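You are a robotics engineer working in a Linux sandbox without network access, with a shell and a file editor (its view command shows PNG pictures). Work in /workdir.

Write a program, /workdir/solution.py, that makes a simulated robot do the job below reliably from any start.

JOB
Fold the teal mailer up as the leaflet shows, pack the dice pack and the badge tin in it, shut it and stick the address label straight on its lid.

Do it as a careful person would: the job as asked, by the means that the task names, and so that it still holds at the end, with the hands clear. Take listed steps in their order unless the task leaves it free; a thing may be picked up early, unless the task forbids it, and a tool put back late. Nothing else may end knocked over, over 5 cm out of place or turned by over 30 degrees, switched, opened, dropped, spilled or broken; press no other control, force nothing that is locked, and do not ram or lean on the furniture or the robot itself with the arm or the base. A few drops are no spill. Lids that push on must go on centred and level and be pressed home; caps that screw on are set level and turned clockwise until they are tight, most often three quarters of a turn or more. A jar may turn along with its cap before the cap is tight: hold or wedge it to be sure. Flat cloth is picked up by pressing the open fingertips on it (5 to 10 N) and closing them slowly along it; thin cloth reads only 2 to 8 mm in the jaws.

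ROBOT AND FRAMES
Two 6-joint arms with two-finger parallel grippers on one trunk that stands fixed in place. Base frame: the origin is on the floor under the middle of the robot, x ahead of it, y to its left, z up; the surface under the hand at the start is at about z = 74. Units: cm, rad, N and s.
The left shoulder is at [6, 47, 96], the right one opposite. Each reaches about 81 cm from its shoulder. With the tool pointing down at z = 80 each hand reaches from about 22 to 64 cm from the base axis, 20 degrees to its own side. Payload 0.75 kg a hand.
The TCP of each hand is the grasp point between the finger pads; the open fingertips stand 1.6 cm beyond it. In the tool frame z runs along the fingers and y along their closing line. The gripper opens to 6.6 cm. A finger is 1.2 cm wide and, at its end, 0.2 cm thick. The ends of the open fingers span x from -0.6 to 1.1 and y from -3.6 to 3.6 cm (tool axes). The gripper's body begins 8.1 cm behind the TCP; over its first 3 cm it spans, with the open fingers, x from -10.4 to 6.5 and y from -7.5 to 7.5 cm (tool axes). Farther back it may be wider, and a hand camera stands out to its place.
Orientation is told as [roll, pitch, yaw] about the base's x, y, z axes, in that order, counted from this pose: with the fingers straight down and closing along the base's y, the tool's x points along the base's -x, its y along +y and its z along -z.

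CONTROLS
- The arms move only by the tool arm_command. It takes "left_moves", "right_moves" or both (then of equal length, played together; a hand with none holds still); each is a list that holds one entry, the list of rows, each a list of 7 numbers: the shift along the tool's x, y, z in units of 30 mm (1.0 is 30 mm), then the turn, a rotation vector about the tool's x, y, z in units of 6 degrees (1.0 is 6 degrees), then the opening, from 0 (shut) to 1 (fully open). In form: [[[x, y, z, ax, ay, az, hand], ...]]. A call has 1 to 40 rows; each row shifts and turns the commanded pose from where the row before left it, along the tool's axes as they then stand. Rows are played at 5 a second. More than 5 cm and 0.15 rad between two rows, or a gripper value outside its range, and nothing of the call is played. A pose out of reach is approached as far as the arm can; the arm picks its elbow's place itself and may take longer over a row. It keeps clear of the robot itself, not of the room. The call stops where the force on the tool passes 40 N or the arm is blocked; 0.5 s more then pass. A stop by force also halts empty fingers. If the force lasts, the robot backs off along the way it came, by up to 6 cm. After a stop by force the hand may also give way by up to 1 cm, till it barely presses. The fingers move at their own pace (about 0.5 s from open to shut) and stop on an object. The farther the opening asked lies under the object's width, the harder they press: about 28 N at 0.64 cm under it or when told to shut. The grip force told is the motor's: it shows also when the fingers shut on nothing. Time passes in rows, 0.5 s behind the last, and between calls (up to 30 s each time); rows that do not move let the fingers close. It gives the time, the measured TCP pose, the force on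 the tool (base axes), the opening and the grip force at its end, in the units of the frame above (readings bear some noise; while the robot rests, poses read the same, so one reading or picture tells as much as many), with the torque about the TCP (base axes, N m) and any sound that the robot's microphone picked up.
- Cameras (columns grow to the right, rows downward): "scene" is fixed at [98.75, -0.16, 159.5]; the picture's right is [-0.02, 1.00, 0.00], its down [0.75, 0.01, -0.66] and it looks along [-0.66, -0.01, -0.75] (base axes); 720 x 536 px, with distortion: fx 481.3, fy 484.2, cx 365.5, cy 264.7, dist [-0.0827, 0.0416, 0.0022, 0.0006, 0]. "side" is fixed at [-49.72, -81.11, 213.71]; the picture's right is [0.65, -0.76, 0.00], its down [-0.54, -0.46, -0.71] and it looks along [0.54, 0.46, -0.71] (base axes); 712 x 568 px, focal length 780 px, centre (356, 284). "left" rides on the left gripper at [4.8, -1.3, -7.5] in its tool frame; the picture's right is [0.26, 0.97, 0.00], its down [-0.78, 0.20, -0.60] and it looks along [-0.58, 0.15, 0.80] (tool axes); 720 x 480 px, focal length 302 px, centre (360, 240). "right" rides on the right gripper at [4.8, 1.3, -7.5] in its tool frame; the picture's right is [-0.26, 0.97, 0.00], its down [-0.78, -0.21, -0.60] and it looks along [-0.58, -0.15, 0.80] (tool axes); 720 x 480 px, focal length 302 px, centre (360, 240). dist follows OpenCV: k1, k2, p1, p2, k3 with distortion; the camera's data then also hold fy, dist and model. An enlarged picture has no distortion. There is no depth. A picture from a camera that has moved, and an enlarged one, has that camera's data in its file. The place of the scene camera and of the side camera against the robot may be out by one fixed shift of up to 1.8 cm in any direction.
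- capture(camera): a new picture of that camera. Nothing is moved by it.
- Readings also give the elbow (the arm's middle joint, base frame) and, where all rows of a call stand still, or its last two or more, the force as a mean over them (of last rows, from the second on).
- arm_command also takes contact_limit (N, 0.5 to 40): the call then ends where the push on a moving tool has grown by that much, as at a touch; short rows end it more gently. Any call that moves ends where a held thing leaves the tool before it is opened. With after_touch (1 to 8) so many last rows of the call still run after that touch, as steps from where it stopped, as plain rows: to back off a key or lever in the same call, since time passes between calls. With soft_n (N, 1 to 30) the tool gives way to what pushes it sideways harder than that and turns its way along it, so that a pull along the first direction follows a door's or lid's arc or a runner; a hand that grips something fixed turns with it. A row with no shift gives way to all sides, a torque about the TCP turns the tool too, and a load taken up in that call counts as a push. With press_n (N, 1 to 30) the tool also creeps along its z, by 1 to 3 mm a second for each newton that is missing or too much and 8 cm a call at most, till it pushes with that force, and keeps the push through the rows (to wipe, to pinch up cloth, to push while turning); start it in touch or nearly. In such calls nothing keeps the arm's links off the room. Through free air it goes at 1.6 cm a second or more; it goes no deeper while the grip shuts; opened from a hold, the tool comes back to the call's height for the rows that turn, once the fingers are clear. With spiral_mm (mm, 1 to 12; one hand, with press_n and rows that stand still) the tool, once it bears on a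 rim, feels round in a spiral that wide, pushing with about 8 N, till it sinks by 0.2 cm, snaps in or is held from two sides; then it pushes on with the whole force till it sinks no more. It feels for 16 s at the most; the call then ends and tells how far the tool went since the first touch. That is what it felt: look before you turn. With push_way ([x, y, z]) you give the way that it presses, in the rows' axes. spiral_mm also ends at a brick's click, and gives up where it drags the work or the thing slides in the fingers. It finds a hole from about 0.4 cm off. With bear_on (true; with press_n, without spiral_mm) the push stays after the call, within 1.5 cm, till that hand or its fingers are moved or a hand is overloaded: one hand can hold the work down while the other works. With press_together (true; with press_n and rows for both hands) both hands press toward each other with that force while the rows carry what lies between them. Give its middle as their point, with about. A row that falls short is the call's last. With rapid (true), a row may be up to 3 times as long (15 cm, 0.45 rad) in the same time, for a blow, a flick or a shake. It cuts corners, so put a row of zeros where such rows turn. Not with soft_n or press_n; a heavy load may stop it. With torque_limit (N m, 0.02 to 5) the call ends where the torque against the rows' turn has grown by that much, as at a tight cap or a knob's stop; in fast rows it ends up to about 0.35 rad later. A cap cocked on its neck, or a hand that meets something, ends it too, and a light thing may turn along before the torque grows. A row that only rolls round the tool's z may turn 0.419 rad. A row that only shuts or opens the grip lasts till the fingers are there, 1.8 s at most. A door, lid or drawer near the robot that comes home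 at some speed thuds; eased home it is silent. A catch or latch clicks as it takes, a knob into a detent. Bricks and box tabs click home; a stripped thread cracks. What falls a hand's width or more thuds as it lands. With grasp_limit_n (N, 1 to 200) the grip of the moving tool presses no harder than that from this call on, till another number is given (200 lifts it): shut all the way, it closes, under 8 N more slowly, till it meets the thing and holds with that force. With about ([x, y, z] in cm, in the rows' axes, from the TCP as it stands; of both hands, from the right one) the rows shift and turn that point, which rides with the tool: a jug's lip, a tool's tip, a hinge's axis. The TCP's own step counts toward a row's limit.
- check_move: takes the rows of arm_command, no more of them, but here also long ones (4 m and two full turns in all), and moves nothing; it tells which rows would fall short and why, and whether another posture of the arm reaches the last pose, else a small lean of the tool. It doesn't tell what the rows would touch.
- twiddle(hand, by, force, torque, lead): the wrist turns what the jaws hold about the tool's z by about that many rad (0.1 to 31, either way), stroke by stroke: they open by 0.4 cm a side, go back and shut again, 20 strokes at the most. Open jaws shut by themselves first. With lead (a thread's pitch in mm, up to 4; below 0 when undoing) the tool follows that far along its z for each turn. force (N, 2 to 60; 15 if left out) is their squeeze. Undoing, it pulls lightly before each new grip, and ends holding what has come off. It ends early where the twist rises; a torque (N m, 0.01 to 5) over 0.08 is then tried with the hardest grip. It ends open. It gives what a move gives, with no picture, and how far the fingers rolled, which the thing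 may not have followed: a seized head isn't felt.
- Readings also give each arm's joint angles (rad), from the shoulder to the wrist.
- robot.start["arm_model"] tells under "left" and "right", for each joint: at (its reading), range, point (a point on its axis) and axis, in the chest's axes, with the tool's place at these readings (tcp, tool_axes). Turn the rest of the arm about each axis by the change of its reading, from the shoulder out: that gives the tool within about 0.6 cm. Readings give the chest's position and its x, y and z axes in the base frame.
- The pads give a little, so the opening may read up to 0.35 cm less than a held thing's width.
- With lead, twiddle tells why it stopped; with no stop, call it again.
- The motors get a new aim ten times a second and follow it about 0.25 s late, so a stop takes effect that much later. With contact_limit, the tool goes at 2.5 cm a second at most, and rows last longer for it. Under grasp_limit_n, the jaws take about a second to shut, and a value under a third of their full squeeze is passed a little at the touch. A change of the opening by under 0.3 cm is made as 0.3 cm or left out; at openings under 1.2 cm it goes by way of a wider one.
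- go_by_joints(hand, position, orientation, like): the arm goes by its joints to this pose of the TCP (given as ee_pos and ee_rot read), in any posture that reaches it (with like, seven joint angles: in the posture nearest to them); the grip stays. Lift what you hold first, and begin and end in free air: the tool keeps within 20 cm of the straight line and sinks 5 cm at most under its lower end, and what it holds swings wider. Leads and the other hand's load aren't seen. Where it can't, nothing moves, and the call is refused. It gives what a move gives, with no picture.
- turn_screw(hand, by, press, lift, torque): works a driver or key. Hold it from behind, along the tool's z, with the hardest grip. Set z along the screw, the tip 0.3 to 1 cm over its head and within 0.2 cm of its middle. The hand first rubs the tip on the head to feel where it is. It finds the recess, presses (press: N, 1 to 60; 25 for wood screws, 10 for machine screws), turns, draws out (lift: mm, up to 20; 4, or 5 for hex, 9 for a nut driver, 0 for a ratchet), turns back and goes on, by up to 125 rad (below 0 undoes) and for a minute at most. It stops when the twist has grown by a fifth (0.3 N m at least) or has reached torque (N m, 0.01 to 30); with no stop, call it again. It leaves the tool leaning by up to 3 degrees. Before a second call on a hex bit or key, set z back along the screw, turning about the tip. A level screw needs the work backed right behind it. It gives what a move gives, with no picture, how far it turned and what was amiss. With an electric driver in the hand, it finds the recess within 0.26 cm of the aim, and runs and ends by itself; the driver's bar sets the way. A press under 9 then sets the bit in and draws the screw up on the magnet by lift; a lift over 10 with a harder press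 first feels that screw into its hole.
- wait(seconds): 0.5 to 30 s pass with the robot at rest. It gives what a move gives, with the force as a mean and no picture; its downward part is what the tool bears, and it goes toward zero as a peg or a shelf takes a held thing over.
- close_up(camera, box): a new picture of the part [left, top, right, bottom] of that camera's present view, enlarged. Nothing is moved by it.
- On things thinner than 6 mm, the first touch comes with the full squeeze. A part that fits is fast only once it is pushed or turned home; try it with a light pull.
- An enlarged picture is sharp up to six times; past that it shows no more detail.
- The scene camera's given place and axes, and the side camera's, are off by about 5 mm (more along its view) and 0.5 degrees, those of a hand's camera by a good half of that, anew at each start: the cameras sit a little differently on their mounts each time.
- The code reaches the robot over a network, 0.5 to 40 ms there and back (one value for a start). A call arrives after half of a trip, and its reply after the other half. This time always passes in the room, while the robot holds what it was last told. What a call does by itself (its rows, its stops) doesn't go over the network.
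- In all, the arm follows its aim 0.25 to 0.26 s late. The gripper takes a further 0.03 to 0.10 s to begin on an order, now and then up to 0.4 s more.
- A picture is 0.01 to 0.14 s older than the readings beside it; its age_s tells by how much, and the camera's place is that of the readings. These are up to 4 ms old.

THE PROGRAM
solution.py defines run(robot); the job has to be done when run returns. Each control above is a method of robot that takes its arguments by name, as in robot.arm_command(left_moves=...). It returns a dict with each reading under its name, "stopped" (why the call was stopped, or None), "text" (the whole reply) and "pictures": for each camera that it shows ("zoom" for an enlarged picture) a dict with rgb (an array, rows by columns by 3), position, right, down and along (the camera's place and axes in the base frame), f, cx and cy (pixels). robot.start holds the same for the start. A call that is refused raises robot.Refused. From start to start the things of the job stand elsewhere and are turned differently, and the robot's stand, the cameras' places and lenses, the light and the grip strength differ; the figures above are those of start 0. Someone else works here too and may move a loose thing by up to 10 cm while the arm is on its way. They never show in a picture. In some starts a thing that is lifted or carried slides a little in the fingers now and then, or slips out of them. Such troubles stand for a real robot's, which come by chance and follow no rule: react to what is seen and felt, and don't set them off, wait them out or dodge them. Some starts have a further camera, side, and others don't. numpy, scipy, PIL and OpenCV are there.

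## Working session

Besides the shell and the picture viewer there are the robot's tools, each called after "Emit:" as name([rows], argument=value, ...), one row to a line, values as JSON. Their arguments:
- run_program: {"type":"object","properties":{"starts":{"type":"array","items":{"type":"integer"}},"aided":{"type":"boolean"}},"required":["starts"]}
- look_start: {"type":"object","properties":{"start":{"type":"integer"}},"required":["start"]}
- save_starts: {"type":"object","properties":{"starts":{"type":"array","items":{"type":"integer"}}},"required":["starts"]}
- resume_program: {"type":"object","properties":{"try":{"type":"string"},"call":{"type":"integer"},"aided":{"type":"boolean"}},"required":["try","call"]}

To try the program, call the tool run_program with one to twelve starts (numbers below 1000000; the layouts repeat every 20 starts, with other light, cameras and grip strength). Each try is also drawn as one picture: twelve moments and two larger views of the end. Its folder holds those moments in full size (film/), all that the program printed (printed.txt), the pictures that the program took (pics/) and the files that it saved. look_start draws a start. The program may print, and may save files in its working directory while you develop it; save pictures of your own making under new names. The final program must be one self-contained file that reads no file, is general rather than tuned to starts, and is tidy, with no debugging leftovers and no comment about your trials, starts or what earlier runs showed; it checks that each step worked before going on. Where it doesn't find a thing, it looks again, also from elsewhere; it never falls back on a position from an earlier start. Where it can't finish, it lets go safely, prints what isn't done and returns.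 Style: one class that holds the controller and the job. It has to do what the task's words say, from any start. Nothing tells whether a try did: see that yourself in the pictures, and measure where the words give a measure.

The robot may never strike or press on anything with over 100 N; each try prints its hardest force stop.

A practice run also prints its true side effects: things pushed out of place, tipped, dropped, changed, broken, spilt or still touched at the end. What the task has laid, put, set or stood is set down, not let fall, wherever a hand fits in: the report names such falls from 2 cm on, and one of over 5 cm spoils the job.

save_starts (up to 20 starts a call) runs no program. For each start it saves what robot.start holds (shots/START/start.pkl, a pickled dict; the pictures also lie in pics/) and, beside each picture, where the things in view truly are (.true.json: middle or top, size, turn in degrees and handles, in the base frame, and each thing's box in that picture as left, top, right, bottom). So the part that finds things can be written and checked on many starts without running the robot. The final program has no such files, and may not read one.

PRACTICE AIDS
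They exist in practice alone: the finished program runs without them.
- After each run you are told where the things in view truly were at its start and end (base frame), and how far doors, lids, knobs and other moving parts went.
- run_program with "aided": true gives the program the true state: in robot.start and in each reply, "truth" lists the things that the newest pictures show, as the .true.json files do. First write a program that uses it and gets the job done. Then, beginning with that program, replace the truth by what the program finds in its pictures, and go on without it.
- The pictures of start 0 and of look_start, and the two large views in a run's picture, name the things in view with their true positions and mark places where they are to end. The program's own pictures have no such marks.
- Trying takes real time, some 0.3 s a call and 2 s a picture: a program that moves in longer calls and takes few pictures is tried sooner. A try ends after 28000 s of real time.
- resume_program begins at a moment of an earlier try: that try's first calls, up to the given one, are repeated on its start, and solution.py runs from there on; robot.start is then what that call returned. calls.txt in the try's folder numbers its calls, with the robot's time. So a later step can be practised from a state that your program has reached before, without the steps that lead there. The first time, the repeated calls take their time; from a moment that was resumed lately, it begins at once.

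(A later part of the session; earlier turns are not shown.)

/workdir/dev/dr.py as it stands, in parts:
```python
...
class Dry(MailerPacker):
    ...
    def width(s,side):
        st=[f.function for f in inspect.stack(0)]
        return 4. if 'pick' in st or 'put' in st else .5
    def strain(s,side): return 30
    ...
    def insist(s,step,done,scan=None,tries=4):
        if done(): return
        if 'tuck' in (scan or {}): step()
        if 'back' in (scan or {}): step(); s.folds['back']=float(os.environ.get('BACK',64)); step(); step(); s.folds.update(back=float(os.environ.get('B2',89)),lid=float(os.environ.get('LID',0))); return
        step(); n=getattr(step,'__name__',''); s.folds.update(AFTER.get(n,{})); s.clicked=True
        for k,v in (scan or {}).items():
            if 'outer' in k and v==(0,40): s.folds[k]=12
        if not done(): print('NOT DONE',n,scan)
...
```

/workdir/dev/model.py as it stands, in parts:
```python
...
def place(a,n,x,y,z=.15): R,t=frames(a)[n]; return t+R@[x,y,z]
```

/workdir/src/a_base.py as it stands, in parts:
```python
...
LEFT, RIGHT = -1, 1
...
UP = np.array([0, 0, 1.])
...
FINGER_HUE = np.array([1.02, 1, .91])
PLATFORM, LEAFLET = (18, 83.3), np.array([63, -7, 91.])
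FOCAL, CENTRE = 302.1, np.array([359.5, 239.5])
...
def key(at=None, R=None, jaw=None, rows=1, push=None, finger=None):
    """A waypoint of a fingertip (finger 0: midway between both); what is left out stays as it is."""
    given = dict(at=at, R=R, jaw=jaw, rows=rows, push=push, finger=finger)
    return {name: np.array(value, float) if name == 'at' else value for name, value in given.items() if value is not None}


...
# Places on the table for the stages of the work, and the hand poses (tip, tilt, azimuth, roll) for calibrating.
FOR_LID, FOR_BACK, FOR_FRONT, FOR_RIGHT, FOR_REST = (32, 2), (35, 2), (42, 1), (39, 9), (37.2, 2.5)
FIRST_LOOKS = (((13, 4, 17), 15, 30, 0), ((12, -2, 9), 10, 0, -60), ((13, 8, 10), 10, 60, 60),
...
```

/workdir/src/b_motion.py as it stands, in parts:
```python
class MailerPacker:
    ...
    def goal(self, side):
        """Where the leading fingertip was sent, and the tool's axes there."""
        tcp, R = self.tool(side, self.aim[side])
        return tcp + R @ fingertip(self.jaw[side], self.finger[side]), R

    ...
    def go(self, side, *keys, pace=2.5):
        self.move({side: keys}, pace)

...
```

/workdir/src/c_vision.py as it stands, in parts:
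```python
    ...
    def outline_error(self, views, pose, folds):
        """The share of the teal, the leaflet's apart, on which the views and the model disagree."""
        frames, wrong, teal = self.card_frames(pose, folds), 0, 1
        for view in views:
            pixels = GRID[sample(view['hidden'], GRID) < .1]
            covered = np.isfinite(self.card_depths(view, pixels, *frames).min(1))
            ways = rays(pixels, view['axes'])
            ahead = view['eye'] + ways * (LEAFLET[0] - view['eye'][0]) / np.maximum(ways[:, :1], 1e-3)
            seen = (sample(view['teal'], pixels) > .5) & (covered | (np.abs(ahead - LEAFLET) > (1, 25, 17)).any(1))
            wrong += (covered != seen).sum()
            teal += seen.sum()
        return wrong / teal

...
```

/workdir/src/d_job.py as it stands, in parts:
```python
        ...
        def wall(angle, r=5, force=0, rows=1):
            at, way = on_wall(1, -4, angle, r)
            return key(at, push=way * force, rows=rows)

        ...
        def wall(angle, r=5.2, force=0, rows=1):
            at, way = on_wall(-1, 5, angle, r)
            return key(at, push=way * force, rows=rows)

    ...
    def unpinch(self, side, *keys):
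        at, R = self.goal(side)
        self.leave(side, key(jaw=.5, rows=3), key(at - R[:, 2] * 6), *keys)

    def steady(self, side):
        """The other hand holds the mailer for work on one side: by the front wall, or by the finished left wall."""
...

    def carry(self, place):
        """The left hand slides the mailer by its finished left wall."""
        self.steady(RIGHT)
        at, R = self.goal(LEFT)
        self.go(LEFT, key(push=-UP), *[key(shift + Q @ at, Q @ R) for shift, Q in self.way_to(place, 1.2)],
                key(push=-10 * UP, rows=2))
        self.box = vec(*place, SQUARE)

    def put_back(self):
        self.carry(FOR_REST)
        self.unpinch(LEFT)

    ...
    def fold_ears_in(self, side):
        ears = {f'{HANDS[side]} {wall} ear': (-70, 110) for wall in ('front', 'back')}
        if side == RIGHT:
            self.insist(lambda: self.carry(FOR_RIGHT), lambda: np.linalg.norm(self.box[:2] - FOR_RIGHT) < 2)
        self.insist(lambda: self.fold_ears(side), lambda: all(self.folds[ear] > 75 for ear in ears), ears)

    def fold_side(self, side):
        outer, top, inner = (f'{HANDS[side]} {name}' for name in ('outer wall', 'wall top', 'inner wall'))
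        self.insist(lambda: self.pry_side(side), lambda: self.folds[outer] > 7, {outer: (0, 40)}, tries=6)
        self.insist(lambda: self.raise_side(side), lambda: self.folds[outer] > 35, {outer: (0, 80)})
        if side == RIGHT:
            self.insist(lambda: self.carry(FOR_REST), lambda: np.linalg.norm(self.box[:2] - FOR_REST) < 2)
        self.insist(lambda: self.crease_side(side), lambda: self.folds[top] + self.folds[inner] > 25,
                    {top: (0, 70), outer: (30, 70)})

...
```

```bash
cd /workdir && python3 dev/dr.py 19 2.5 5,6,7,8,9,10 x > /tmp/before.txt; python3 - <<'E'
import sys; sys.path.insert(0,'dev'); from sub import *
sub("FOR_LID, FOR_BACK, FOR_FRONT, FOR_RIGHT, FOR_REST = (32, 2), (35, 2), (42, 1), (39, 9), (37.2, 2.5)",
    "FOR_LID, FOR_BACK, FOR_FRONT, FOR_REST = (32, 2), (35, 2), (42, 1), (37.2, 2.5)\nFOR_SIDE = {LEFT: (38.5, 1), RIGHT: (38.5, 9)}")
sub('''    def carry(self, place):
        """The left hand slides the mailer by its finished left wall."""
        self.steady(RIGHT)
        at, R = self.goal(LEFT)
        self.go(LEFT, key(push=-UP),''','''    def carry(self, side, place):
        """The hand that holds the mailer for work on one side slides it square to a place."""
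        self.steady(side)
        at, R = self.goal(-side)
        self.go(-side, key(push=-UP),''')
sub("""        self.carry(FOR_REST)
        self.unpinch(LEFT)""","""        self.carry(RIGHT, FOR_REST)
        self.unpinch(LEFT)""")
sub("""        if side == RIGHT:
            self.insist(lambda: self.carry(FOR_RIGHT), lambda: np.linalg.norm(self.box[:2] - FOR_RIGHT) < 2)
""","""        self.bring(side, FOR_SIDE[side])
""")
sub("""            self.insist(lambda: self.carry(FOR_REST), lambda: np.linalg.norm(self.box[:2] - FOR_REST) < 2)
""","""            self.bring(side, FOR_REST)
""")
sub("""    def put_back(self):""","""    def bring(self, side, place):
        self.insist(lambda: self.carry(side, place), lambda: np.linalg.norm(self.box[:2] - place) < 1.6)

    def put_back(self):""")
sub("PLATFORM, LEAFLET = (18, 83.3), np.array([63, -7, 91.])","PLATFORM, LEAFLET = (18, 83.3), np.array([63, -8, 91.])")
sub("> (1, 25, 17))","> (1, 38, 17))")
E
grep -n "LEAFLET" src/*.py; python3 dev/dr.py 19 2.5 5,6,7,8,9,10 x > /tmp/after.txt; for f in before after; do echo $f; grep -E "platform|leaflet|room|sing|elbow|FAIL|NOT" /tmp/$f.txt | sed -E 's/ [lr]\.[a-z]+\/(table|front|back|lid|tuck|feeder|dice|badg|[lr][a-z]{1,2})=[^ ]+//g'; done
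```

```text
src/a_base.py:38:PLATFORM, LEAFLET = (18, 83.3), np.array([63, -8, 91.])
src/c_vision.py:111:            ahead = view['eye'] + ways * (LEAFLET[0] - view['eye'][0]) / np.maximum(ways[:, :1], 1e-3)
src/c_vision.py:112:            seen = (sample(view['teal'], pixels) > .5) & (covered | (np.abs(ahead - LEAFLET) > (1, 38, 17)).any(1))
before
19 fold_ear<fold_ears:1087 21 l.big/leaflet=-1.1@4
NOT DONE <lambda> {'left outer wall': (38, 94), 'left wall top': (30, 94), 'left inner wall': (2, 110)}
19 fold_ear<fold_ears:1087 21 r.big/leaflet=1.5@4
NOT DONE <lambda> {'right outer wall': (38, 94), 'right wall top': (30, 94), 'right inner wall': (2, 110)}
after
19 fold_ear<fold_ears:1091 21 l.big/leaflet=2.0@4
NOT DONE <lambda> {'left outer wall': (38, 94), 'left wall top': (30, 94), 'left inner wall': (2, 110)}
19 fold_ear<fold_ears:1091 21 r.big/leaflet=2.0@4
NOT DONE <lambda> {'right outer wall': (38, 94), 'right wall top': (30, 94), 'right inner wall': (2, 110)}
```

```bash
cd /workdir && sed -i "s/return 4. if 'pick' in st or 'put' in st else .5/return 4. if 'pick' in st or 'put' in st else .8/" dev/dr.py; export OMP_NUM_THREADS=1; (python3 dev/dr.py 0,1,2,3,4,5,6,7,8,9 1 0,1,2,5,6,7,11,14 x > /tmp/d1.txt &); python3 dev/dr.py 10,11,12,13,14,15,16,17,18,19 1 0,1,2,5,6,7,11,14 x > /tmp/d2.txt; sleep 15; cat /tmp/d1.txt /tmp/d2.txt | grep -E "leaflet|dice|badg|feeder|FAIL|NOT|platform" | sed -E 's/ [lr]\.[a-z]+\/(table|front|back|lid|tuck|[lr][a-z]{1,2})=[^ ]+//g' | cut -c1-170
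```

```text
0 pick<pack:1327 14 l.fing/leaflet=0.2@6
0 peel_label<lay_label:1412 21 r.fing/feeder=0.9@14
0 peel_label<lay_label:1413 24 r.fing/feeder=0.9@0
5 pick<pack:1318 2 l.fing/leaflet=0.7@1
5 pick<pack:1327 14 l.fing/leaflet=-3.8@6 l.rail/leaflet=-0.8@6 l.cam/leaflet=-1.0@13
5 pick<pack:1329 3 l.fing/leaflet=-1.3@0 l.rail/leaflet=-0.0@0 l.cam/leaflet=-0.3@0
5 pack<insist:1390 68 l.fing/leaflet=0.5@0
5 pick<pack:1327 14 l.fing/leaflet=-3.3@6 l.cam/leaflet=-1.7@6 lq5room=0.11
5 pick<pack:1329 3 l.fing/leaflet=-2.3@0 l.cam/leaflet=-0.9@0 lq5room=0.10
7 pack<insist:1390 15 l.fing/leaflet=0.6@0 lq5room=0.09
8 pick<pack:1327 14 l.fing/leaflet=-2.0@6 l.cam/leaflet=0.7@6
8 pick<pack:1329 3 l.fing/leaflet=-0.3@0
10 pick<pack:1317 39 l.fing/leaflet=0.8@32
10 pick<pack:1318 2 l.fing/leaflet=-1.1@1
10 pick<pack:1327 14 l.fing/leaflet=-5.7@6 l.cam/leaflet=-3.4@6 l.rail/leaflet=-2.1@6 l.body/leaflet=0.9@6
10 pick<pack:1329 3 l.fing/leaflet=-3.6@0 l.rail/leaflet=-1.3@0 l.cam/leaflet=-2.6@0
10 pack<insist:1390 71 l.fing/leaflet=-1.8@0 l.rail/leaflet=0.1@0 l.cam/leaflet=-0.8@0
10 peel_label<lay_label:1412 21 r.fing/feeder=0.8@20
10 peel_label<lay_label:1413 24 r.fing/feeder=0.8@0
13 pick<pack:1327 14 l.fing/leaflet=-4.5@6 l.rail/leaflet=-0.3@13 l.cam/leaflet=-1.8@6
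13 pack<insist:1390 18 l.fing/leaflet=-0.3@0
16 pick<pack:1327 14 l.fing/leaflet=-2.0@6 l.cam/leaflet=0.7@6
16 pick<pack:1329 3 l.fing/leaflet=-0.3@0
18 pick<pack:1327 14 l.fing/leaflet=0.7@6
19 peel_label<lay_label:1412 21 r.body/platform=0.6@4 r.fing/feeder=0.9@14
```

```bash
cd /workdir && dev/mk
```

```text
(no output)
```

Emit:
run_program(starts=[40,41,42,44,45,46,47,59], aided=true)

```text
start 40: the program ran to its end; ended at 1080 s after 382 calls; force stops 0; side effects: none; picture: runs/080_start40/film.png
truly, at the start (base frame, cm): teal mailer middle [31.5, -7.6, 74.1], turned -61.0 degrees; dice pack middle [35.1, 44.7, 74.9], turned 44.0 degrees; teal mailer inside top [31.9, -7.5, 74.3], turned -61.0 degrees; badge tin middle [57.7, 34.7, 74.8], turned 121.0 degrees; address label middle [46.2, -41.4, 81.5], turned -126.0 degrees; teal mailer left lid wing middle [41.0, 9.4, 74.1], turned to 0.0 degrees (shut 90.0, open 0.0); teal mailer left back ear middle [33.2, 6.3, 74.1], turned to 0.0 degrees (shut 90.0, open 0.0); teal mailer right outer wall middle [37.5, -18.4, 74.1], turned to -0.0 degrees (shut 90.0, open 0.0); teal mailer front wall middle [24.2, -11.7, 74.1], turned to 0.0 degrees (shut 90.0, open 0.0); teal mailer back wall middle [38.8, -3.6, 74.1], turned to -0.0 degrees (shut 90.0, open 0.0); teal mailer right back ear middle [44.2, -13.6, 74.1], turned to 0.0 degrees (shut 90.0, open 0.0); teal mailer right front ear middle [29.8, -21.6, 74.1], turned to -0.0 degrees (shut 90.0, open 0.0); teal mailer right wall top middle [39.1, -21.3, 74.1], turned to 0.0 degrees (shut 90.0, open 0.0); teal mailer left inner wall middle [22.4, 8.8, 74.1], turned to 0.0 degrees (shut 90.0, open 0.0); teal mailer right inner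 wall middle [40.6, -24.1, 74.1], turned to 0.0 degrees (shut 90.0, open 0.0); teal mailer left wall top middle [24.0, 6.0, 74.1], turned to 0.0 degrees (shut 90.0, open 0.0)
truly, at the end (base frame, cm): teal mailer middle [37.6, 1.7, 74.1], turned -92.0 degrees; dice pack middle [37.2, 5.2, 75.2], turned 179.0 degrees; teal mailer inside top [38.0, 1.7, 74.3], turned -92.0 degrees; badge tin middle [37.1, -1.2, 75.1], turned 160.0 degrees; address label middle [37.8, -0.3, 80.0], turned -93.0 degrees; teal mailer left wall top middle [37.9, 10.7, 80.0], turned to 92.6 degrees (shut 90.0, open 0.0); teal mailer left front ear middle [34.9, 10.8, 77.0], turned to 89.5 degrees (shut 90.0, open 0.0); teal mailer left outer wall middle [37.9, 11.0, 77.1], turned to 89.5 degrees (shut 90.0, open 0.0); teal mailer right wall top middle [37.3, -7.3, 80.0], turned to 93.6 degrees (shut 90.0, open 0.0); teal mailer left inner wall middle [37.9, 10.3, 77.1], turned to 86.7 degrees (shut 90.0, open 0.0); teal mailer left lid wing middle [38.0, 9.5, 77.7], turned to 100.2 degrees (shut 90.0, open 0.0); teal mailer left back ear middle [40.9, 10.6, 76.9], turned to 89.5 degrees (shut 90.0, open 0.0); teal mailer right outer wall middle [37.3, -7.6, 77.1], turned to 89.5 degrees (shut 90.0, open 0.0); teal mailer right front ear middle [34.2, -7.2, 77.0], turned to 89.5 degrees (shut 90.0, open 0.0); teal mailer right inner wall middle [37.3, -6.9, 77.1], turned to 85.7 degrees (shut 90.0, open 0.0); teal mailer right lid wing middle [37.4, -6.1, 77.7], turned to 100.2 degrees (shut 90.0, open 0.0)
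truly, parts that move: teal mailer left lid wing turns from 90 (shut) to 0 (open) degrees: 0 at the start, -4.3 to 172 on the way, 100.2 at the end; teal mailer left back ear turns from 90 (shut) to 0 (open) degrees: 0 at the start, -72.8 to 147 on the way, 89.5 at the end; teal mailer right outer wall turns from 90 (shut) to 0 (open) degrees: -0 at the start, -3.2 to 90.4 on the way, 89.5 at the end; teal mailer front wall turns from 90 (shut) to 0 (open) degrees: 0 at the start, 0 to 158.5 on the way, 89.4 at the end; teal mailer back wall turns from 90 (shut) to 0 (open) degrees: -0 at the start, -0.1 to 161 on the way, 91 at the end; teal mailer right back ear turns from 90 (shut) to 0 (open) degrees: 0 at the start, -72.8 to 148.9 on the way, 89.5 at the end; teal mailer right front ear turns from 90 (shut) to 0 (open) degrees: -0 at the start, -63.7 to 163.2 on the way, 89.5 at the end; teal mailer right wall top turns from 90 (shut) to 0 (open) degrees: 0 at the start, -0.8 to 98.9 on the way, 93.6 at the end

start 41: the program ran to its end; ended at 1119 s after 411 calls; force stops 0; side effects: none; picture: runs/080_start41/film.png
truly, at the start (base frame, cm): teal mailer middle [33.0, -3.9, 74.1], turned -124.0 degrees; dice pack middle [53.3, 37.1, 74.9], turned 18.0 degrees; teal mailer inside top [33.4, -4.1, 74.3], turned -124.0 degrees; badge tin middle [53.7, 27.9, 74.8], turned 176.0 degrees; address label middle [40.4, -47.1, 81.5], turned -75.0 degrees; teal mailer left front ear middle [32.5, 10.1, 74.1], turned to -0.0 degrees (shut 90.0, open 0.0); teal mailer left outer wall middle [39.9, 6.3, 74.1], turned to -0.0 degrees (shut 90.0, open 0.0); teal mailer left wall top middle [41.7, 9.0, 74.1], turned to 0.0 degrees (shut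 90.0, open 0.0); teal mailer left inner wall middle [43.5, 11.7, 74.1], turned to 0.0 degrees (shut 90.0, open 0.0); teal mailer front wall middle [26.1, 0.7, 74.1], turned to 0.0 degrees (shut 90.0, open 0.0); teal mailer left back ear middle [46.2, 1.0, 74.1], turned to 0.0 degrees (shut 90.0, open 0.0); teal mailer right back ear middle [33.6, -17.9, 74.1], turned to 0.0 degrees (shut 90.0, open 0.0); teal mailer right outer wall middle [26.2, -14.2, 74.1], turned to -0.0 degrees (shut 90.0, open 0.0); teal mailer right wall top middle [24.4, -16.9, 74.1], turned to 0.0 degrees (shut 90.0, open 0.0); teal mailer back wall middle [40.0, -8.6, 74.1], turned to -0.0 degrees (shut 90.0, open 0.0); teal mailer right inner wall middle [22.6, -19.6, 74.1], turned to 0.0 degrees (shut 90.0, open 0.0)
truly, at the end (base frame, cm): teal mailer middle [38.1, 1.8, 74.1], turned -89.0 degrees; dice pack middle [38.0, 5.2, 75.2], turned 2.0 degrees; teal mailer inside top [38.5, 1.8, 74.3], turned -89.0 degrees; badge tin middle [37.8, -1.5, 75.1], turned 49.0 degrees; address label middle [38.6, -0.1, 80.0], turned -90.0 degrees; teal mailer left wall top middle [38.0, 10.8, 80.0], turned to 92.4 degrees (shut 90.0, open 0.0); teal mailer left front ear middle [35.0, 10.8, 77.0], turned to 89.5 degrees (shut 90.0, open 0.0); teal mailer left outer wall middle [38.0, 11.1, 77.1], turned to 89.5 degrees (shut 90.0, open 0.0); teal mailer right wall top middle [38.2, -7.2, 80.0], turned to 93.7 degrees (shut 90.0, open 0.0); teal mailer left inner wall middle [38.0, 10.4, 77.1], turned to 86.9 degrees (shut 90.0, open 0.0); teal mailer left lid wing middle [38.1, 9.6, 77.7], turned to 99.8 degrees (shut 90.0, open 0.0); teal mailer left back ear middle [41.0, 10.8, 76.9], turned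 to 89.5 degrees (shut 90.0, open 0.0); teal mailer right front ear middle [35.1, -7.3, 77.0], turned to 89.6 degrees (shut 90.0, open 0.0); teal mailer right outer wall middle [38.2, -7.6, 77.1], turned to 89.6 degrees (shut 90.0, open 0.0); teal mailer right inner wall middle [38.2, -6.9, 77.1], turned to 85.6 degrees (shut 90.0, open 0.0); teal mailer right lid wing middle [38.3, -6.0, 77.7], turned to 100.1 degrees (shut 90.0, open 0.0)
truly, parts that move: teal mailer left front ear turns from 90 (shut) to 0 (open) degrees: -0 at the start, -70.7 to 160.7 on the way, 89.5 at the end; teal mailer left outer wall turns from 90 (shut) to 0 (open) degrees: -0 at the start, -0.1 to 90.5 on the way, 89.5 at the end; teal mailer left wall top turns from 90 (shut) to 0 (open) degrees: 0 at the start, -0.4 to 94.8 on the way, 92.4 at the end; teal mailer left inner wall turns from 90 (shut) to 0 (open) degrees: 0 at the start, 0 to 110.7 on the way, 86.9 at the end; teal mailer front wall turns from 90 (shut) to 0 (open) degrees: 0 at the start, 0 to 160.6 on the way, 89.4 at the end; teal mailer left back ear turns from 90 (shut) to 0 (open) degrees: 0 at the start, -73.5 to 147.7 on the way, 89.5 at the end; teal mailer right back ear turns from 90 (shut) to 0 (open) degrees: 0 at the start, -73.5 to 143.2 on the way, 89.5 at the end; teal mailer right outer wall turns from 90 (shut) to 0 (open) degrees: -0 at the start, -1.3 to 90.4 on the way, 89.6 at the end

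start 42: the program ran to its end; ended at 1050 s after 377 calls; force stops 0; side effects: none; picture: runs/080_start42/film.png
truly, at the start (base frame, cm): teal mailer middle [25.7, 1.8, 74.1], turned -92.0 degrees; dice pack middle [52.6, 45.4, 74.9], turned 52.0 degrees; teal mailer inside top [26.1, 1.8, 74.3], turned -92.0 degrees; badge tin middle [37.6, 32.8, 74.8], turned 99.0 degrees; address label middle [46.3, -43.8, 81.5], turned -101.0 degrees; teal mailer left back ear middle [34.3, 12.9, 74.1], turned to 0.0 degrees (shut 90.0, open 0.0); teal mailer left lid wing middle [42.7, 11.6, 74.1], turned to 0.0 degrees (shut 90.0, open 0.0); teal mailer right outer wall middle [25.3, -10.5, 74.1], turned to -0.0 degrees (shut 90.0, open 0.0); teal mailer right back ear middle [33.6, -9.8, 74.1], turned to 0.0 degrees (shut 90.0, open 0.0); teal mailer left inner wall middle [26.4, 20.6, 74.1], turned to 0.0 degrees (shut 90.0, open 0.0); teal mailer back wall middle [34.1, 1.5, 74.1], turned to -0.0 degrees (shut 90.0, open 0.0); teal mailer right wall top middle [25.2, -13.8, 74.1], turned to 0.0 degrees (shut 90.0, open 0.0); teal mailer left wall top middle [26.3, 17.4, 74.1], turned to 0.0 degrees (shut 90.0, open 0.0); teal mailer right front ear middle [17.2, -9.3, 74.1], turned to -0.0 degrees (shut 90.0, open 0.0); teal mailer front wall middle [17.4, 2.1, 74.1], turned to -0.0 degrees (shut 90.0, open 0.0); teal mailer left outer wall middle [26.2, 14.1, 74.1], turned to -0.0 degrees (shut 90.0, open 0.0)
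truly, at the end (base frame, cm): teal mailer middle [40.2, 1.9, 74.1], turned -93.0 degrees; dice pack middle [40.1, 5.3, 75.2], turned -2.0 degrees; teal mailer inside top [40.6, 1.9, 74.3], turned -93.0 degrees; address label middle [40.3, 0.1, 80.0], turned -93.0 degrees; teal mailer left wall top middle [40.6, 10.9, 80.0], turned to 92.5 degrees (shut 90.0, open 0.0); teal mailer left front ear middle [37.6, 11.0, 77.0], turned to 89.5 degrees (shut 90.0, open 0.0); teal mailer left outer wall middle [40.6, 11.2, 77.1], turned to 89.5 degrees (shut 90.0, open 0.0); teal mailer right wall top middle [39.7, -7.1, 80.0], turned to 93.4 degrees (shut 90.0, open 0.0); teal mailer left inner wall middle [40.6, 10.5, 77.1], turned to 86.8 degrees (shut 90.0, open 0.0); teal mailer left lid wing middle [40.7, 9.7, 77.7], turned to 99.8 degrees (shut 90.0, open 0.0); teal mailer left back ear middle [43.6, 10.7, 76.9], turned to 89.5 degrees (shut 90.0, open 0.0); teal mailer right outer wall middle [39.7, -7.5, 77.1], turned to 89.5 degrees (shut 90.0, open 0.0); teal mailer right inner wall middle [39.7, -6.7, 77.1], turned to 85.9 degrees (shut 90.0, open 0.0); teal mailer right lid wing middle [39.8, -5.9, 77.7], turned to 100.2 degrees (shut 90.0, open 0.0); teal mailer right back ear middle [42.7, -7.3, 76.9], turned to 89.5 degrees (shut 90.0, open 0.0); teal mailer lid middle [40.2, 1.9, 79.8], turned to 91.5 degrees (shut 90.0, open 0.0)
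truly, parts that move: teal mailer left back ear turns from 90 (shut) to 0 (open) degrees: 0 at the start, -73.1 to 149.7 on the way, 89.5 at the end; teal mailer left lid wing turns from 90 (shut) to 0 (open) degrees: 0 at the start, -4.6 to 172 on the way, 99.8 at the end; teal mailer right outer wall turns from 90 (shut) to 0 (open) degrees: -0 at the start, -3.2 to 90.4 on the way, 89.5 at the end; teal mailer right back ear turns from 90 (shut) to 0 (open) degrees: 0 at the start, -73.1 to 144.6 on the way, 89.5 at the end; teal mailer left inner wall turns from 90 (shut) to 0 (open) degrees: 0 at the start, 0 to 110.9 on the way, 86.8 at the end; teal mailer back wall turns from 90 (shut) to 0 (open) degrees: -0 at the start, -0.1 to 161.2 on the way, 91 at the end; teal mailer right wall top turns from 90 (shut) to 0 (open) degrees: 0 at the start, -0.7 to 99 on the way, 93.4 at the end; teal mailer left wall top turns from 90 (shut) to 0 (open) degrees: 0 at the start, -0.3 to 94.8 on the way, 92.5 at the end

start 44: the program ran to its end; ended at 1076 s after 391 calls; force stops 0; side effects: none; picture: runs/080_start44/film.png
truly, at the start (base frame, cm): teal mailer middle [28.6, -1.1, 74.1], turned -97.0 degrees; dice pack middle [24.8, 27.8, 74.9], turned 49.0 degrees; teal mailer inside top [29.0, -1.1, 74.3], turned -97.0 degrees; badge tin middle [40.3, 39.6, 74.8], turned -103.0 degrees; address label middle [55.6, -47.4, 81.5], turned -110.0 degrees; teal mailer left inner wall middle [30.8, 17.6, 74.1], turned to 0.0 degrees (shut 90.0, open 0.0); teal mailer left wall top middle [30.4, 14.4, 74.1], turned to 0.0 degrees (shut 90.0, open 0.0); teal mailer left back ear middle [38.1, 9.2, 74.1], turned to 0.0 degrees (shut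 90.0, open 0.0); teal mailer right back ear middle [35.4, -13.4, 74.1], turned to 0.0 degrees (shut 90.0, open 0.0); teal mailer left outer wall middle [30.1, 11.1, 74.1], turned to -0.0 degrees (shut 90.0, open 0.0); teal mailer right outer wall middle [27.1, -13.3, 74.1], turned to -0.0 degrees (shut 90.0, open 0.0); teal mailer right wall top middle [26.8, -16.6, 74.1], turned to 0.0 degrees (shut 90.0, open 0.0); teal mailer right inner wall middle [26.4, -19.8, 74.1], turned to 0.0 degrees (shut 90.0, open 0.0); teal mailer left lid wing middle [46.3, 7.2, 74.1], turned to 0.0 degrees (shut 90.0, open 0.0); teal mailer right lid wing middle [43.9, -13.3, 74.1], turned to 0.0 degrees (shut 90.0, open 0.0); teal mailer back wall middle [36.9, -2.1, 74.1], turned to -0.0 degrees (shut 90.0, open 0.0)
truly, at the end (base frame, cm): teal mailer middle [37.9, 2.2, 74.1], turned -91.0 degrees; dice pack middle [37.1, 5.5, 75.2], turned 180.0 degrees; teal mailer inside top [38.3, 2.2, 74.3], turned -91.0 degrees; badge tin middle [37.4, -0.8, 75.1], turned 177.0 degrees; address label middle [37.7, 0.5, 80.0], turned -91.0 degrees; teal mailer left wall top middle [38.0, 11.2, 80.0], turned to 92.2 degrees (shut 90.0, open 0.0); teal mailer left front ear middle [34.9, 11.2, 77.0], turned to 89.5 degrees (shut 90.0, open 0.0); teal mailer left outer wall middle [38.0, 11.5, 77.1], turned to 89.5 degrees (shut 90.0, open 0.0); teal mailer left inner wall middle [38.0, 10.8, 77.1], turned to 87.1 degrees (shut 90.0, open 0.0); teal mailer left lid wing middle [38.1, 10.0, 77.7], turned to 100.2 degrees (shut 90.0, open 0.0); teal mailer left back ear middle [41.0, 11.1, 76.9], turned to 89.5 degrees (shut 90.0, open 0.0); teal mailer right wall top middle [37.8, -6.9,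 80.0], turned to 93.1 degrees (shut 90.0, open 0.0); teal mailer right front ear middle [34.7, -6.8, 77.0], turned to 89.5 degrees (shut 90.0, open 0.0); teal mailer right outer wall middle [37.8, -7.2, 77.1], turned to 89.5 degrees (shut 90.0, open 0.0); teal mailer right inner wall middle [37.8, -6.5, 77.1], turned to 86.2 degrees (shut 90.0, open 0.0); teal mailer right lid wing middle [37.9, -5.7, 77.7], turned to 100.1 degrees (shut 90.0, open 0.0)
truly, parts that move: teal mailer left inner wall turns from 90 (shut) to 0 (open) degrees: 0 at the start, -0.1 to 111 on the way, 87.1 at the end; teal mailer left wall top turns from 90 (shut) to 0 (open) degrees: 0 at the start, -0.4 to 94.7 on the way, 92.2 at the end; teal mailer left back ear turns from 90 (shut) to 0 (open) degrees: 0 at the start, -75.3 to 148.3 on the way, 89.5 at the end; teal mailer right back ear turns from 90 (shut) to 0 (open) degrees: 0 at the start, -75.3 to 144.7 on the way, 89.5 at the end; teal mailer left outer wall turns from 90 (shut) to 0 (open) degrees: -0 at the start, -0 to 90.4 on the way, 89.5 at the end; teal mailer right outer wall turns from 90 (shut) to 0 (open) degrees: -0 at the start, -3.9 to 90.4 on the way, 89.5 at the end; teal mailer right wall top turns from 90 (shut) to 0 (open) degrees: 0 at the start, -0.8 to 98.9 on the way, 93.1 at the end; teal mailer right inner wall turns from 90 (shut) to 0 (open) degrees: 0 at the start, 0 to 110.1 on the way, 86.2 at the end

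start 45: the program ran to its end; ended at 1115 s after 397 calls; force stops 0; side effects: none; picture: runs/080_start45/film.png
truly, at the start (base frame, cm): teal mailer middle [29.9, 8.6, 74.1], turned -57.0 degrees; dice pack middle [63.8, 30.4, 74.9], turned 175.0 degrees; teal mailer inside top [30.2, 8.9, 74.3], turned -57.0 degrees; badge tin middle [62.4, 37.4, 74.8], turned 10.0 degrees; address label middle [57.3, -33.0, 81.5], turned -76.0 degrees; teal mailer left lid wing middle [38.3, 26.3, 74.1], turned to 0.0 degrees (shut 90.0, open 0.0); teal mailer tuck flap middle [50.4, 21.8, 74.1], turned to -0.0 degrees (shut 90.0, open 0.0); teal mailer left back ear middle [30.7, 22.6, 74.1], turned to 0.0 degrees (shut 90.0, open 0.0); teal mailer lid middle [43.8, 17.6, 74.1], turned to -0.0 degrees (shut 90.0, open 0.0); lead plug middle [41.3, 58.6, 74.7], turned -90.0 degrees; teal mailer right front ear middle [29.1, -5.4, 74.1], turned to -0.0 degrees (shut 90.0, open 0.0); teal mailer back wall middle [36.9, 13.1, 74.1], turned to -0.0 degrees (shut 90.0, open 0.0); teal mailer right outer wall middle [36.5, -1.7, 74.1], turned to -0.0 degrees (shut 90.0, open 0.0); teal mailer right wall top middle [38.3, -4.5, 74.1], turned to 0.0 degrees (shut 90.0, open 0.0); teal mailer right inner wall middle [40.0, -7.2, 74.1], turned to 0.0 degrees (shut 90.0, open 0.0); teal mailer front wall middle [22.9, 4.2, 74.1], turned to 0.0 degrees (shut 90.0, open 0.0)
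truly, at the end (base frame, cm): teal mailer middle [39.6, 1.8, 74.1], turned -91.0 degrees; dice pack middle [39.3, 5.1, 75.2], turned 179.0 degrees; teal mailer inside top [40.0, 1.8, 74.3], turned -91.0 degrees; badge tin middle [39.8, -1.1, 75.1], turned 54.0 degrees; address label middle [39.5, 0.1, 80.0], turned -92.0 degrees; teal mailer left wall top middle [39.9, 10.8, 80.0], turned to 92.0 degrees (shut 90.0, open 0.0); teal mailer left front ear middle [36.8, 10.9, 77.0], turned to 89.5 degrees (shut 90.0, open 0.0); teal mailer left outer wall middle [39.9, 11.1, 77.1], turned to 89.5 degrees (shut 90.0, open 0.0); teal mailer left inner wall middle [39.9, 10.4, 77.1], turned to 87.3 degrees (shut 90.0, open 0.0); teal mailer left lid wing middle [39.9, 9.6, 77.7], turned to 100.1 degrees (shut 90.0, open 0.0); teal mailer right wall top middle [39.4, -7.3, 80.0], turned to 92.8 degrees (shut 90.0, open 0.0); teal mailer left back ear middle [42.8, 10.7, 76.9], turned to 89.5 degrees (shut 90.0, open 0.0); teal mailer right front ear middle [36.4, -7.2, 77.0], turned to 89.5 degrees (shut 90.0, open 0.0); teal mailer right outer wall middle [39.4, -7.6, 77.1], turned to 89.5 degrees (shut 90.0, open 0.0); teal mailer right inner wall middle [39.4, -6.9, 77.1], turned to 86.5 degrees (shut 90.0, open 0.0); teal mailer right lid wing middle [39.5, -6.1, 77.7], turned to 100.3 degrees (shut 90.0, open 0.0)
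truly, parts that move: teal mailer left lid wing turns from 90 (shut) to 0 (open) degrees: 0 at the start, -4.4 to 172 on the way, 100.1 at the end; teal mailer tuck flap turns from 90 (shut) to 0 (open) degrees: -0 at the start, -0.8 to 116 on the way, 88.1 at the end; teal mailer left back ear turns from 90 (shut) to 0 (open) degrees: 0 at the start, -74.1 to 149.3 on the way, 89.5 at the end; teal mailer lid turns from 90 (shut) to 0 (open) degrees: -0 at the start, -4.4 to 91.5 on the way, 91.5 at the end; teal mailer right front ear turns from 90 (shut) to 0 (open) degrees: -0 at the start, -68.6 to 156.6 on the way, 89.5 at the end; teal mailer back wall turns from 90 (shut) to 0 (open) degrees: -0 at the start, -0.1 to 161.5 on the way, 91 at the end; teal mailer right outer wall turns from 90 (shut) to 0 (open) degrees: -0 at the start, -3.2 to 90.4 on the way, 89.5 at the end; teal mailer right wall top turns from 90 (shut) to 0 (open) degrees: 0 at the start, -0.7 to 99.2 on the way, 92.8 at the end

start 46: the program ran to its end; ended at 1079 s after 388 calls; force stops 0; side effects: none; picture: runs/080_start46/film.png
truly, at the start (base frame, cm): teal mailer middle [32.2, -1.2, 74.1], turned -113.0 degrees; dice pack middle [42.4, 33.5, 74.9], turned 9.0 degrees; teal mailer inside top [32.5, -1.3, 74.3], turned -113.0 degrees; badge tin middle [57.3, 32.7, 74.8], turned -35.0 degrees; address label middle [37.5, -49.5, 81.5], turned -79.0 degrees; teal mailer left front ear middle [29.1, 12.5, 74.1], turned to -0.0 degrees (shut 90.0, open 0.0); teal mailer left outer wall middle [37.0, 10.1, 74.1], turned to -0.0 degrees (shut 90.0, open 0.0); teal mailer left wall top middle [38.4, 13.1, 74.1], turned to 0.0 degrees (shut 90.0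, open 0.0); teal mailer left inner wall middle [39.6, 16.1, 74.1], turned to 0.0 degrees (shut 90.0, open 0.0); teal mailer left back ear middle [44.2, 6.0, 74.1], turned to 0.0 degrees (shut 90.0, open 0.0); teal mailer front wall middle [24.5, 2.1, 74.1], turned to 0.0 degrees (shut 90.0, open 0.0); teal mailer right back ear middle [35.2, -14.9, 74.1], turned to 0.0 degrees (shut 90.0, open 0.0); teal mailer right outer wall middle [27.3, -12.5, 74.1], turned to -0.0 degrees (shut 90.0, open 0.0); teal mailer back wall middle [39.8, -4.5, 74.1], turned to -0.0 degrees (shut 90.0, open 0.0); teal mailer right wall top middle [26.0, -15.5, 74.1], turned to 0.0 degrees (shut 90.0, open 0.0); teal mailer right lid wing middle [43.3, -17.3, 74.1], turned to 0.0 degrees (shut 90.0, open 0.0)
truly, at the end (base frame, cm): teal mailer middle [38.5, 1.5, 74.1], turned -91.0 degrees; dice pack middle [38.1, 5.1, 75.2], turned 179.0 degrees; teal mailer inside top [38.9, 1.5, 74.3], turned -91.0 degrees; badge tin middle [38.5, -1.3, 75.1], turned 5.0 degrees; address label middle [38.3, -0.2, 80.0], turned -91.0 degrees; teal mailer left wall top middle [38.6, 10.5, 80.0], turned to 92.4 degrees (shut 90.0, open 0.0); teal mailer right wall top middle [38.4, -7.5, 80.0], turned to 93.8 degrees (shut 90.0, open 0.0); teal mailer left front ear middle [35.6, 10.5, 77.0], turned to 89.5 degrees (shut 90.0, open 0.0); teal mailer left outer wall middle [38.6, 10.8, 77.1], turned to 89.5 degrees (shut 90.0, open 0.0); teal mailer left inner wall middle [38.6, 10.1, 77.1], turned to 86.9 degrees (shut 90.0, open 0.0); teal mailer left lid wing middle [38.7, 9.3, 77.7], turned to 99.9 degrees (shut 90.0, open 0.0); teal mailer left back ear middle [41.6, 10.4, 76.9], turned to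 89.5 degrees (shut 90.0, open 0.0); teal mailer right front ear middle [35.3, -7.5, 77.0], turned to 89.5 degrees (shut 90.0, open 0.0); teal mailer right outer wall middle [38.3, -7.9, 77.1], turned to 89.6 degrees (shut 90.0, open 0.0); teal mailer right inner wall middle [38.4, -7.2, 77.1], turned to 85.5 degrees (shut 90.0, open 0.0); teal mailer right lid wing middle [38.5, -6.3, 77.7], turned to 100.1 degrees (shut 90.0, open 0.0)
truly, parts that move: teal mailer left front ear turns from 90 (shut) to 0 (open) degrees: -0 at the start, -62.9 to 160.5 on the way, 89.5 at the end; teal mailer left outer wall turns from 90 (shut) to 0 (open) degrees: -0 at the start, -0.1 to 90.4 on the way, 89.5 at the end; teal mailer left wall top turns from 90 (shut) to 0 (open) degrees: 0 at the start, -0.5 to 94.9 on the way, 92.4 at the end; teal mailer left inner wall turns from 90 (shut) to 0 (open) degrees: 0 at the start, -0.1 to 110.1 on the way, 86.9 at the end; teal mailer left back ear turns from 90 (shut) to 0 (open) degrees: 0 at the start, -74.6 to 145.5 on the way, 89.5 at the end; teal mailer front wall turns from 90 (shut) to 0 (open) degrees: 0 at the start, 0 to 158.2 on the way, 89.4 at the end; teal mailer right back ear turns from 90 (shut) to 0 (open) degrees: 0 at the start, -74.6 to 143.1 on the way, 89.5 at the end; teal mailer right outer wall turns from 90 (shut) to 0 (open) degrees: -0 at the start, -3.3 to 90.4 on the way, 89.6 at the end

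start 47: the program ran to its end; ended at 944 s after 353 calls; force stops 0; side effects: mailer right dust is still touched; mailer right roll is still touched; picture: runs/080_start47/film.png
truly, at the start (base frame, cm): teal mailer middle [31.4, 11.4, 74.1], turned -105.0 degrees; dice pack middle [63.4, 46.9, 74.9], turned 8.0 degrees; teal mailer inside top [31.8, 11.3, 74.3], turned -105.0 degrees; badge tin middle [38.7, 37.7, 74.8], turned -76.0 degrees; address label middle [55.1, -38.6, 81.5], turned -109.0 degrees; teal mailer left inner wall middle [36.4, 29.6, 74.1], turned to 0.0 degrees (shut 90.0, open 0.0); teal mailer right back ear middle [36.3, -1.7, 74.1], turned to 0.0 degrees (shut 90.0, open 0.0); teal mailer left wall top middle [35.5, 26.5, 74.1], turned to 0.0 degrees (shut 90.0, open 0.0); teal mailer right wall top middle [27.2, -3.6, 74.1], turned to 0.0 degrees (shut 90.0, open 0.0); teal mailer right outer wall middle [28.1, -0.4, 74.1], turned to -0.0 degrees (shut 90.0, open 0.0); teal mailer right inner wall middle [26.4, -6.7, 74.1], turned to 0.0 degrees (shut 90.0, open 0.0); teal mailer right lid wing middle [44.6, -3.0, 74.1], turned to 0.0 degrees (shut 90.0, open 0.0); teal mailer left outer wall middle [34.6, 23.3, 74.1], turned to -0.0 degrees (shut 90.0, open 0.0); teal mailer left back ear middle [42.3, 20.2, 74.1], turned to 0.0 degrees (shut 90.0, open 0.0); teal mailer back wall middle [39.4, 9.2, 74.1], turned to -0.0 degrees (shut 90.0, open 0.0); teal mailer right front ear middle [20.4, 2.7, 74.1], turned to -0.0 degrees (shut 90.0, open 0.0)
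truly, at the end (base frame, cm): teal mailer middle [31.5, -34.6, 88.7], turned -97.0 degrees; dice pack middle [31.6, -32.8, 82.2], turned 0.0 degrees; teal mailer inside top [31.9, -34.4, 88.7], turned -97.0 degrees; badge tin middle [32.7, -33.3, 86.3], turned -175.0 degrees; address label middle [55.1, -38.6, 81.5], turned -109.0 degrees; teal mailer right lid wing middle [34.8, -24.2, 98.0], turned to 92.9 degrees (shut 90.0, open 0.0); teal mailer right wall top middle [31.3, -29.6, 98.3], turned to 72.4 degrees (shut 90.0, open 0.0); teal mailer right inner wall middle [31.4, -32.3, 97.6], turned to 106.6 degrees (shut 90.0, open 0.0); teal mailer right outer wall middle [31.4, -32.6, 98.3], turned to 89.8 degrees (shut 90.0, open 0.0); teal mailer right back ear middle [34.4, -32.7, 98.0], turned to 89.5 degrees (shut 90.0, open 0.0); teal mailer right front ear middle [28.3, -32.8, 97.9], turned to 89.5 degrees (shut 90.0, open 0.0); teal mailer lid middle [37.0, -23.4, 90.0], turned to -1.4 degrees (shut 90.0, open 0.0); teal mailer back wall middle [36.9, -31.6, 89.1], turned to 89.4 degrees (shut 90.0, open 0.0); teal mailer front wall middle [26.1, -31.7, 88.9], turned to 89.6 degrees (shut 90.0, open 0.0); teal mailer tuck flap middle [35.3, -16.5, 90.7], turned to 47.1 degrees (shut 90.0, open 0.0); teal mailer left lid wing middle [35.0, -22.5, 82.1], turned to 97.8 degrees (shut 90.0, open 0.0)
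truly, parts that move: teal mailer left inner wall turns from 90 (shut) to 0 (open) degrees: 0 at the start, -0.1 to 110.2 on the way, 86.5 at the end; teal mailer right back ear turns from 90 (shut) to 0 (open) degrees: 0 at the start, -76.2 to 157.9 on the way, 89.5 at the end; teal mailer left wall top turns from 90 (shut) to 0 (open) degrees: 0 at the start, -0.4 to 94.8 on the way, 92.8 at the end; teal mailer right wall top turns from 90 (shut) to 0 (open) degrees: 0 at the start, -0.7 to 99.1 on the way, 72.4 at the end; teal mailer right outer wall turns from 90 (shut) to 0 (open) degrees: -0 at the start, -2.6 to 90.4 on the way, 89.8 at the end; teal mailer right inner wall turns from 90 (shut) to 0 (open) degrees: 0 at the start, 0 to 109.3 on the way, 106.6 at the end; teal mailer right lid wing turns from 90 (shut) to 0 (open) degrees: 0 at the start, 0 to 172 on the way, 92.9 at the end; teal mailer left outer wall turns from 90 (shut) to 0 (open) degrees: -0 at the start, -0 to 90.4 on the way, 89.5 at the end

start 59: the program ran to its end; ended at 1061 s after 385 calls; force stops 0; side effects: none; picture: runs/080_start59/film.png
truly, at the start (base frame, cm): teal mailer middle [26.3, 1.6, 74.1], turned -94.0 degrees; dice pack middle [56.9, 47.5, 74.9], turned 98.0 degrees; teal mailer inside top [26.7, 1.6, 74.3], turned -94.0 degrees; badge tin middle [32.8, 37.9, 74.8], turned -72.0 degrees; address label middle [34.3, -36.1, 81.5], turned -107.0 degrees; teal mailer back wall middle [34.7, 1.1, 74.1], turned to -0.0 degrees (shut 90.0, open 0.0); teal mailer right outer wall middle [25.6, -10.6, 74.1], turned to -0.0 degrees (shut 90.0, open 0.0); teal mailer right back ear middle [33.8, -10.2, 74.1], turned to 0.0 degrees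 (shut 90.0, open 0.0); teal mailer left inner wall middle [27.5, 20.4, 74.1], turned to 0.0 degrees (shut 90.0, open 0.0); teal mailer left wall top middle [27.3, 17.2, 74.1], turned to 0.0 degrees (shut 90.0, open 0.0); teal mailer right wall top middle [25.4, -13.9, 74.1], turned to 0.0 degrees (shut 90.0, open 0.0); teal mailer left back ear middle [35.2, 12.5, 74.1], turned to 0.0 degrees (shut 90.0, open 0.0); teal mailer front wall middle [18.0, 2.1, 74.1], turned to -0.0 degrees (shut 90.0, open 0.0); teal mailer left outer wall middle [27.1, 13.9, 74.1], turned to -0.0 degrees (shut 90.0, open 0.0); teal mailer right front ear middle [17.4, -9.2, 74.1], turned to -0.0 degrees (shut 90.0, open 0.0); teal mailer right inner wall middle [25.2, -17.1, 74.1], turned to 0.0 degrees (shut 90.0, open 0.0)
truly, at the end (base frame, cm): teal mailer middle [38.9, 1.9, 74.1], turned -92.0 degrees; dice pack middle [38.8, 5.5, 75.2], turned 178.0 degrees; teal mailer inside top [39.3, 1.9, 74.3], turned -92.0 degrees; badge tin middle [38.5, -0.9, 75.1], turned 167.0 degrees; address label middle [38.9, 0.1, 80.0], turned -91.0 degrees; teal mailer left wall top middle [39.1, 10.9, 80.0], turned to 92.0 degrees (shut 90.0, open 0.0); label feeder middle [38.9, -37.5, 77.7], turned -107.0 degrees; teal mailer left front ear middle [36.1, 11.0, 77.0], turned to 89.5 degrees (shut 90.0, open 0.0); teal mailer left outer wall middle [39.1, 11.2, 77.1], turned to 89.5 degrees (shut 90.0, open 0.0); teal mailer left inner wall middle [39.1, 10.5, 77.1], turned to 87.3 degrees (shut 90.0, open 0.0); teal mailer left lid wing middle [39.2, 9.7, 77.7], turned to 100.0 degrees (shut 90.0, open 0.0); teal mailer right wall top middle [38.6, -7.1, 80.0], turned to 93.2 degrees (shut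 90.0, open 0.0); teal mailer left back ear middle [42.1, 10.8, 76.9], turned to 89.5 degrees (shut 90.0, open 0.0); teal mailer right outer wall middle [38.6, -7.5, 77.1], turned to 89.5 degrees (shut 90.0, open 0.0); teal mailer right inner wall middle [38.6, -6.7, 77.1], turned to 86.1 degrees (shut 90.0, open 0.0); teal mailer right lid wing middle [38.7, -5.9, 77.7], turned to 100.0 degrees (shut 90.0, open 0.0)
truly, parts that move: teal mailer back wall turns from 90 (shut) to 0 (open) degrees: -0 at the start, -0.1 to 162 on the way, 91 at the end; teal mailer right outer wall turns from 90 (shut) to 0 (open) degrees: -0 at the start, -3.6 to 90.4 on the way, 89.5 at the end; teal mailer right back ear turns from 90 (shut) to 0 (open) degrees: 0 at the start, -76.3 to 153 on the way, 89.5 at the end; teal mailer left inner wall turns from 90 (shut) to 0 (open) degrees: 0 at the start, -0.3 to 110.9 on the way, 87.3 at the end; teal mailer left wall top turns from 90 (shut) to 0 (open) degrees: 0 at the start, -0.6 to 94 on the way, 92 at the end; teal mailer right wall top turns from 90 (shut) to 0 (open) degrees: 0 at the start, -0.7 to 99.1 on the way, 93.2 at the end; teal mailer left back ear turns from 90 (shut) to 0 (open) degrees: 0 at the start, -76.3 to 151.9 on the way, 89.5 at the end; teal mailer front wall turns from 90 (shut) to 0 (open) degrees: -0 at the start, -0 to 159.9 on the way, 89.4 at the end
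```

```bash
cd /workdir; cat dev/s; dev/s 80 | cut -c1-260
```

```text
#!/usr/bin/env python3
# s first [last] : one line per run + troubles
import sys,glob,re
a=int(sys.argv[1]); b=int(sys.argv[2]) if len(sys.argv)>2 else 9999
for d in sorted(glob.glob('/workdir/runs/*')):
    n=int(d.split('/')[-1].split('_')[0])
    if not a<=n<=b: continue
    try: L=open(d+'/log.txt').read().split('\n')
    except OSError: print(d,'no log'); continue
    st=None; cnt={}; tr=[]
    for l in L:
        if l.startswith('== '): st=l.split()[1]; cnt[st]=0
        elif '|' in l and st: cnt[st]+=1
        if ('STOP' in l and 'held thing' not in l) or l.startswith('EXC') or 'Error' in l or 'heard' in l or (l.startswith('PRINT') and 'arm stopped' not in l and 'is folded' not in l): tr.append(f'[{st}] '+re.sub(r'the force on the tool passed its limit at|\(the r.*? |PRINT |Trying again: ','',l)[-110:])
    print(d.split('/')[-1],'OK' if any('is folded' in l for l in L) else 'FAIL',' '.join(f'{k}:{v}' for k,v in cnt.items()),L[-2],[l for l in L if 'label off' in l][-1:])
    for t in tr: print('     ',t)
080_start40 OK 0:1 1:0 2:3 3:3 4:3 5:2 6:3 7:1 8:2 9:4 10:1 11:2 12:2 13:2 14:2 END 382 t 1079.6 ['376 label off [0.2 0.3] -0.9 true [0.2 0.6 -0.1 -1.0]']
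080_start41 OK 0:1 1:1 2:3 3:3 4:3 5:2 6:3 7:1 8:2 9:4 10:1 11:2 12:2 13:2 14:2 END 411 t 1119.3 ['405 label off [0.0 0.4] -0.3 true [0.1 0.8 -0.1 -1.0]']
080_start42 OK 0:1 1:0 2:2 3:3 4:3 5:2 6:3 7:1 8:2 9:4 10:1 11:2 12:2 13:2 14:2 END 377 t 1050.1 ['371 label off [0.1 0.1] -0.9 true [0 0.5 -0.1 0.0]']
080_start44 OK 0:1 1:0 2:2 3:3 4:3 5:2 6:3 7:1 8:2 9:4 10:1 11:2 12:2 13:2 14:2 END 391 t 1076.2 ['385 label off [0.0 0.2] -0.9 true [-0.1 0.1 -0.1 0.0]']
080_start45 OK 0:1 1:0 2:3 3:3 4:3 5:2 6:3 7:1 8:2 9:4 10:1 11:2 12:2 13:2 14:2 END 397 t 1115.1 ['391 label off [0.0 0.1] -0.6 true [-0.1 0.2 -0.1 -1.0]']
080_start46 OK 0:1 1:0 2:3 3:3 4:3 5:2 6:3 7:1 8:2 9:4 10:1 11:2 12:2 13:2 14:2 END 388 t 1079.3 ['382 label off [0.0 0.3] -0.4 true [-0.1 0.1 -0.1 0.0]']
080_start47 FAIL 0:1 1:0 2:3 3:3 4:3 5:2 6:3 7:1 8:2 9:4 10:1 11:2 12:2 13:2 END 353 t 944.2 []
      [13] the mailer does not look as expected
      [13] Not done: shutting the lid sticking the label on (the mailer does not look as expected).
080_start59 OK 0:1 1:0 2:2 3:3 4:3 5:2 6:3 7:1 8:2 9:4 10:1 11:2 12:2 13:2 14:2 END 385 t 1060.9 ['379 label off [0.0 0.2] -0.3 true [0 0.4 -0.1 1.0]']
```

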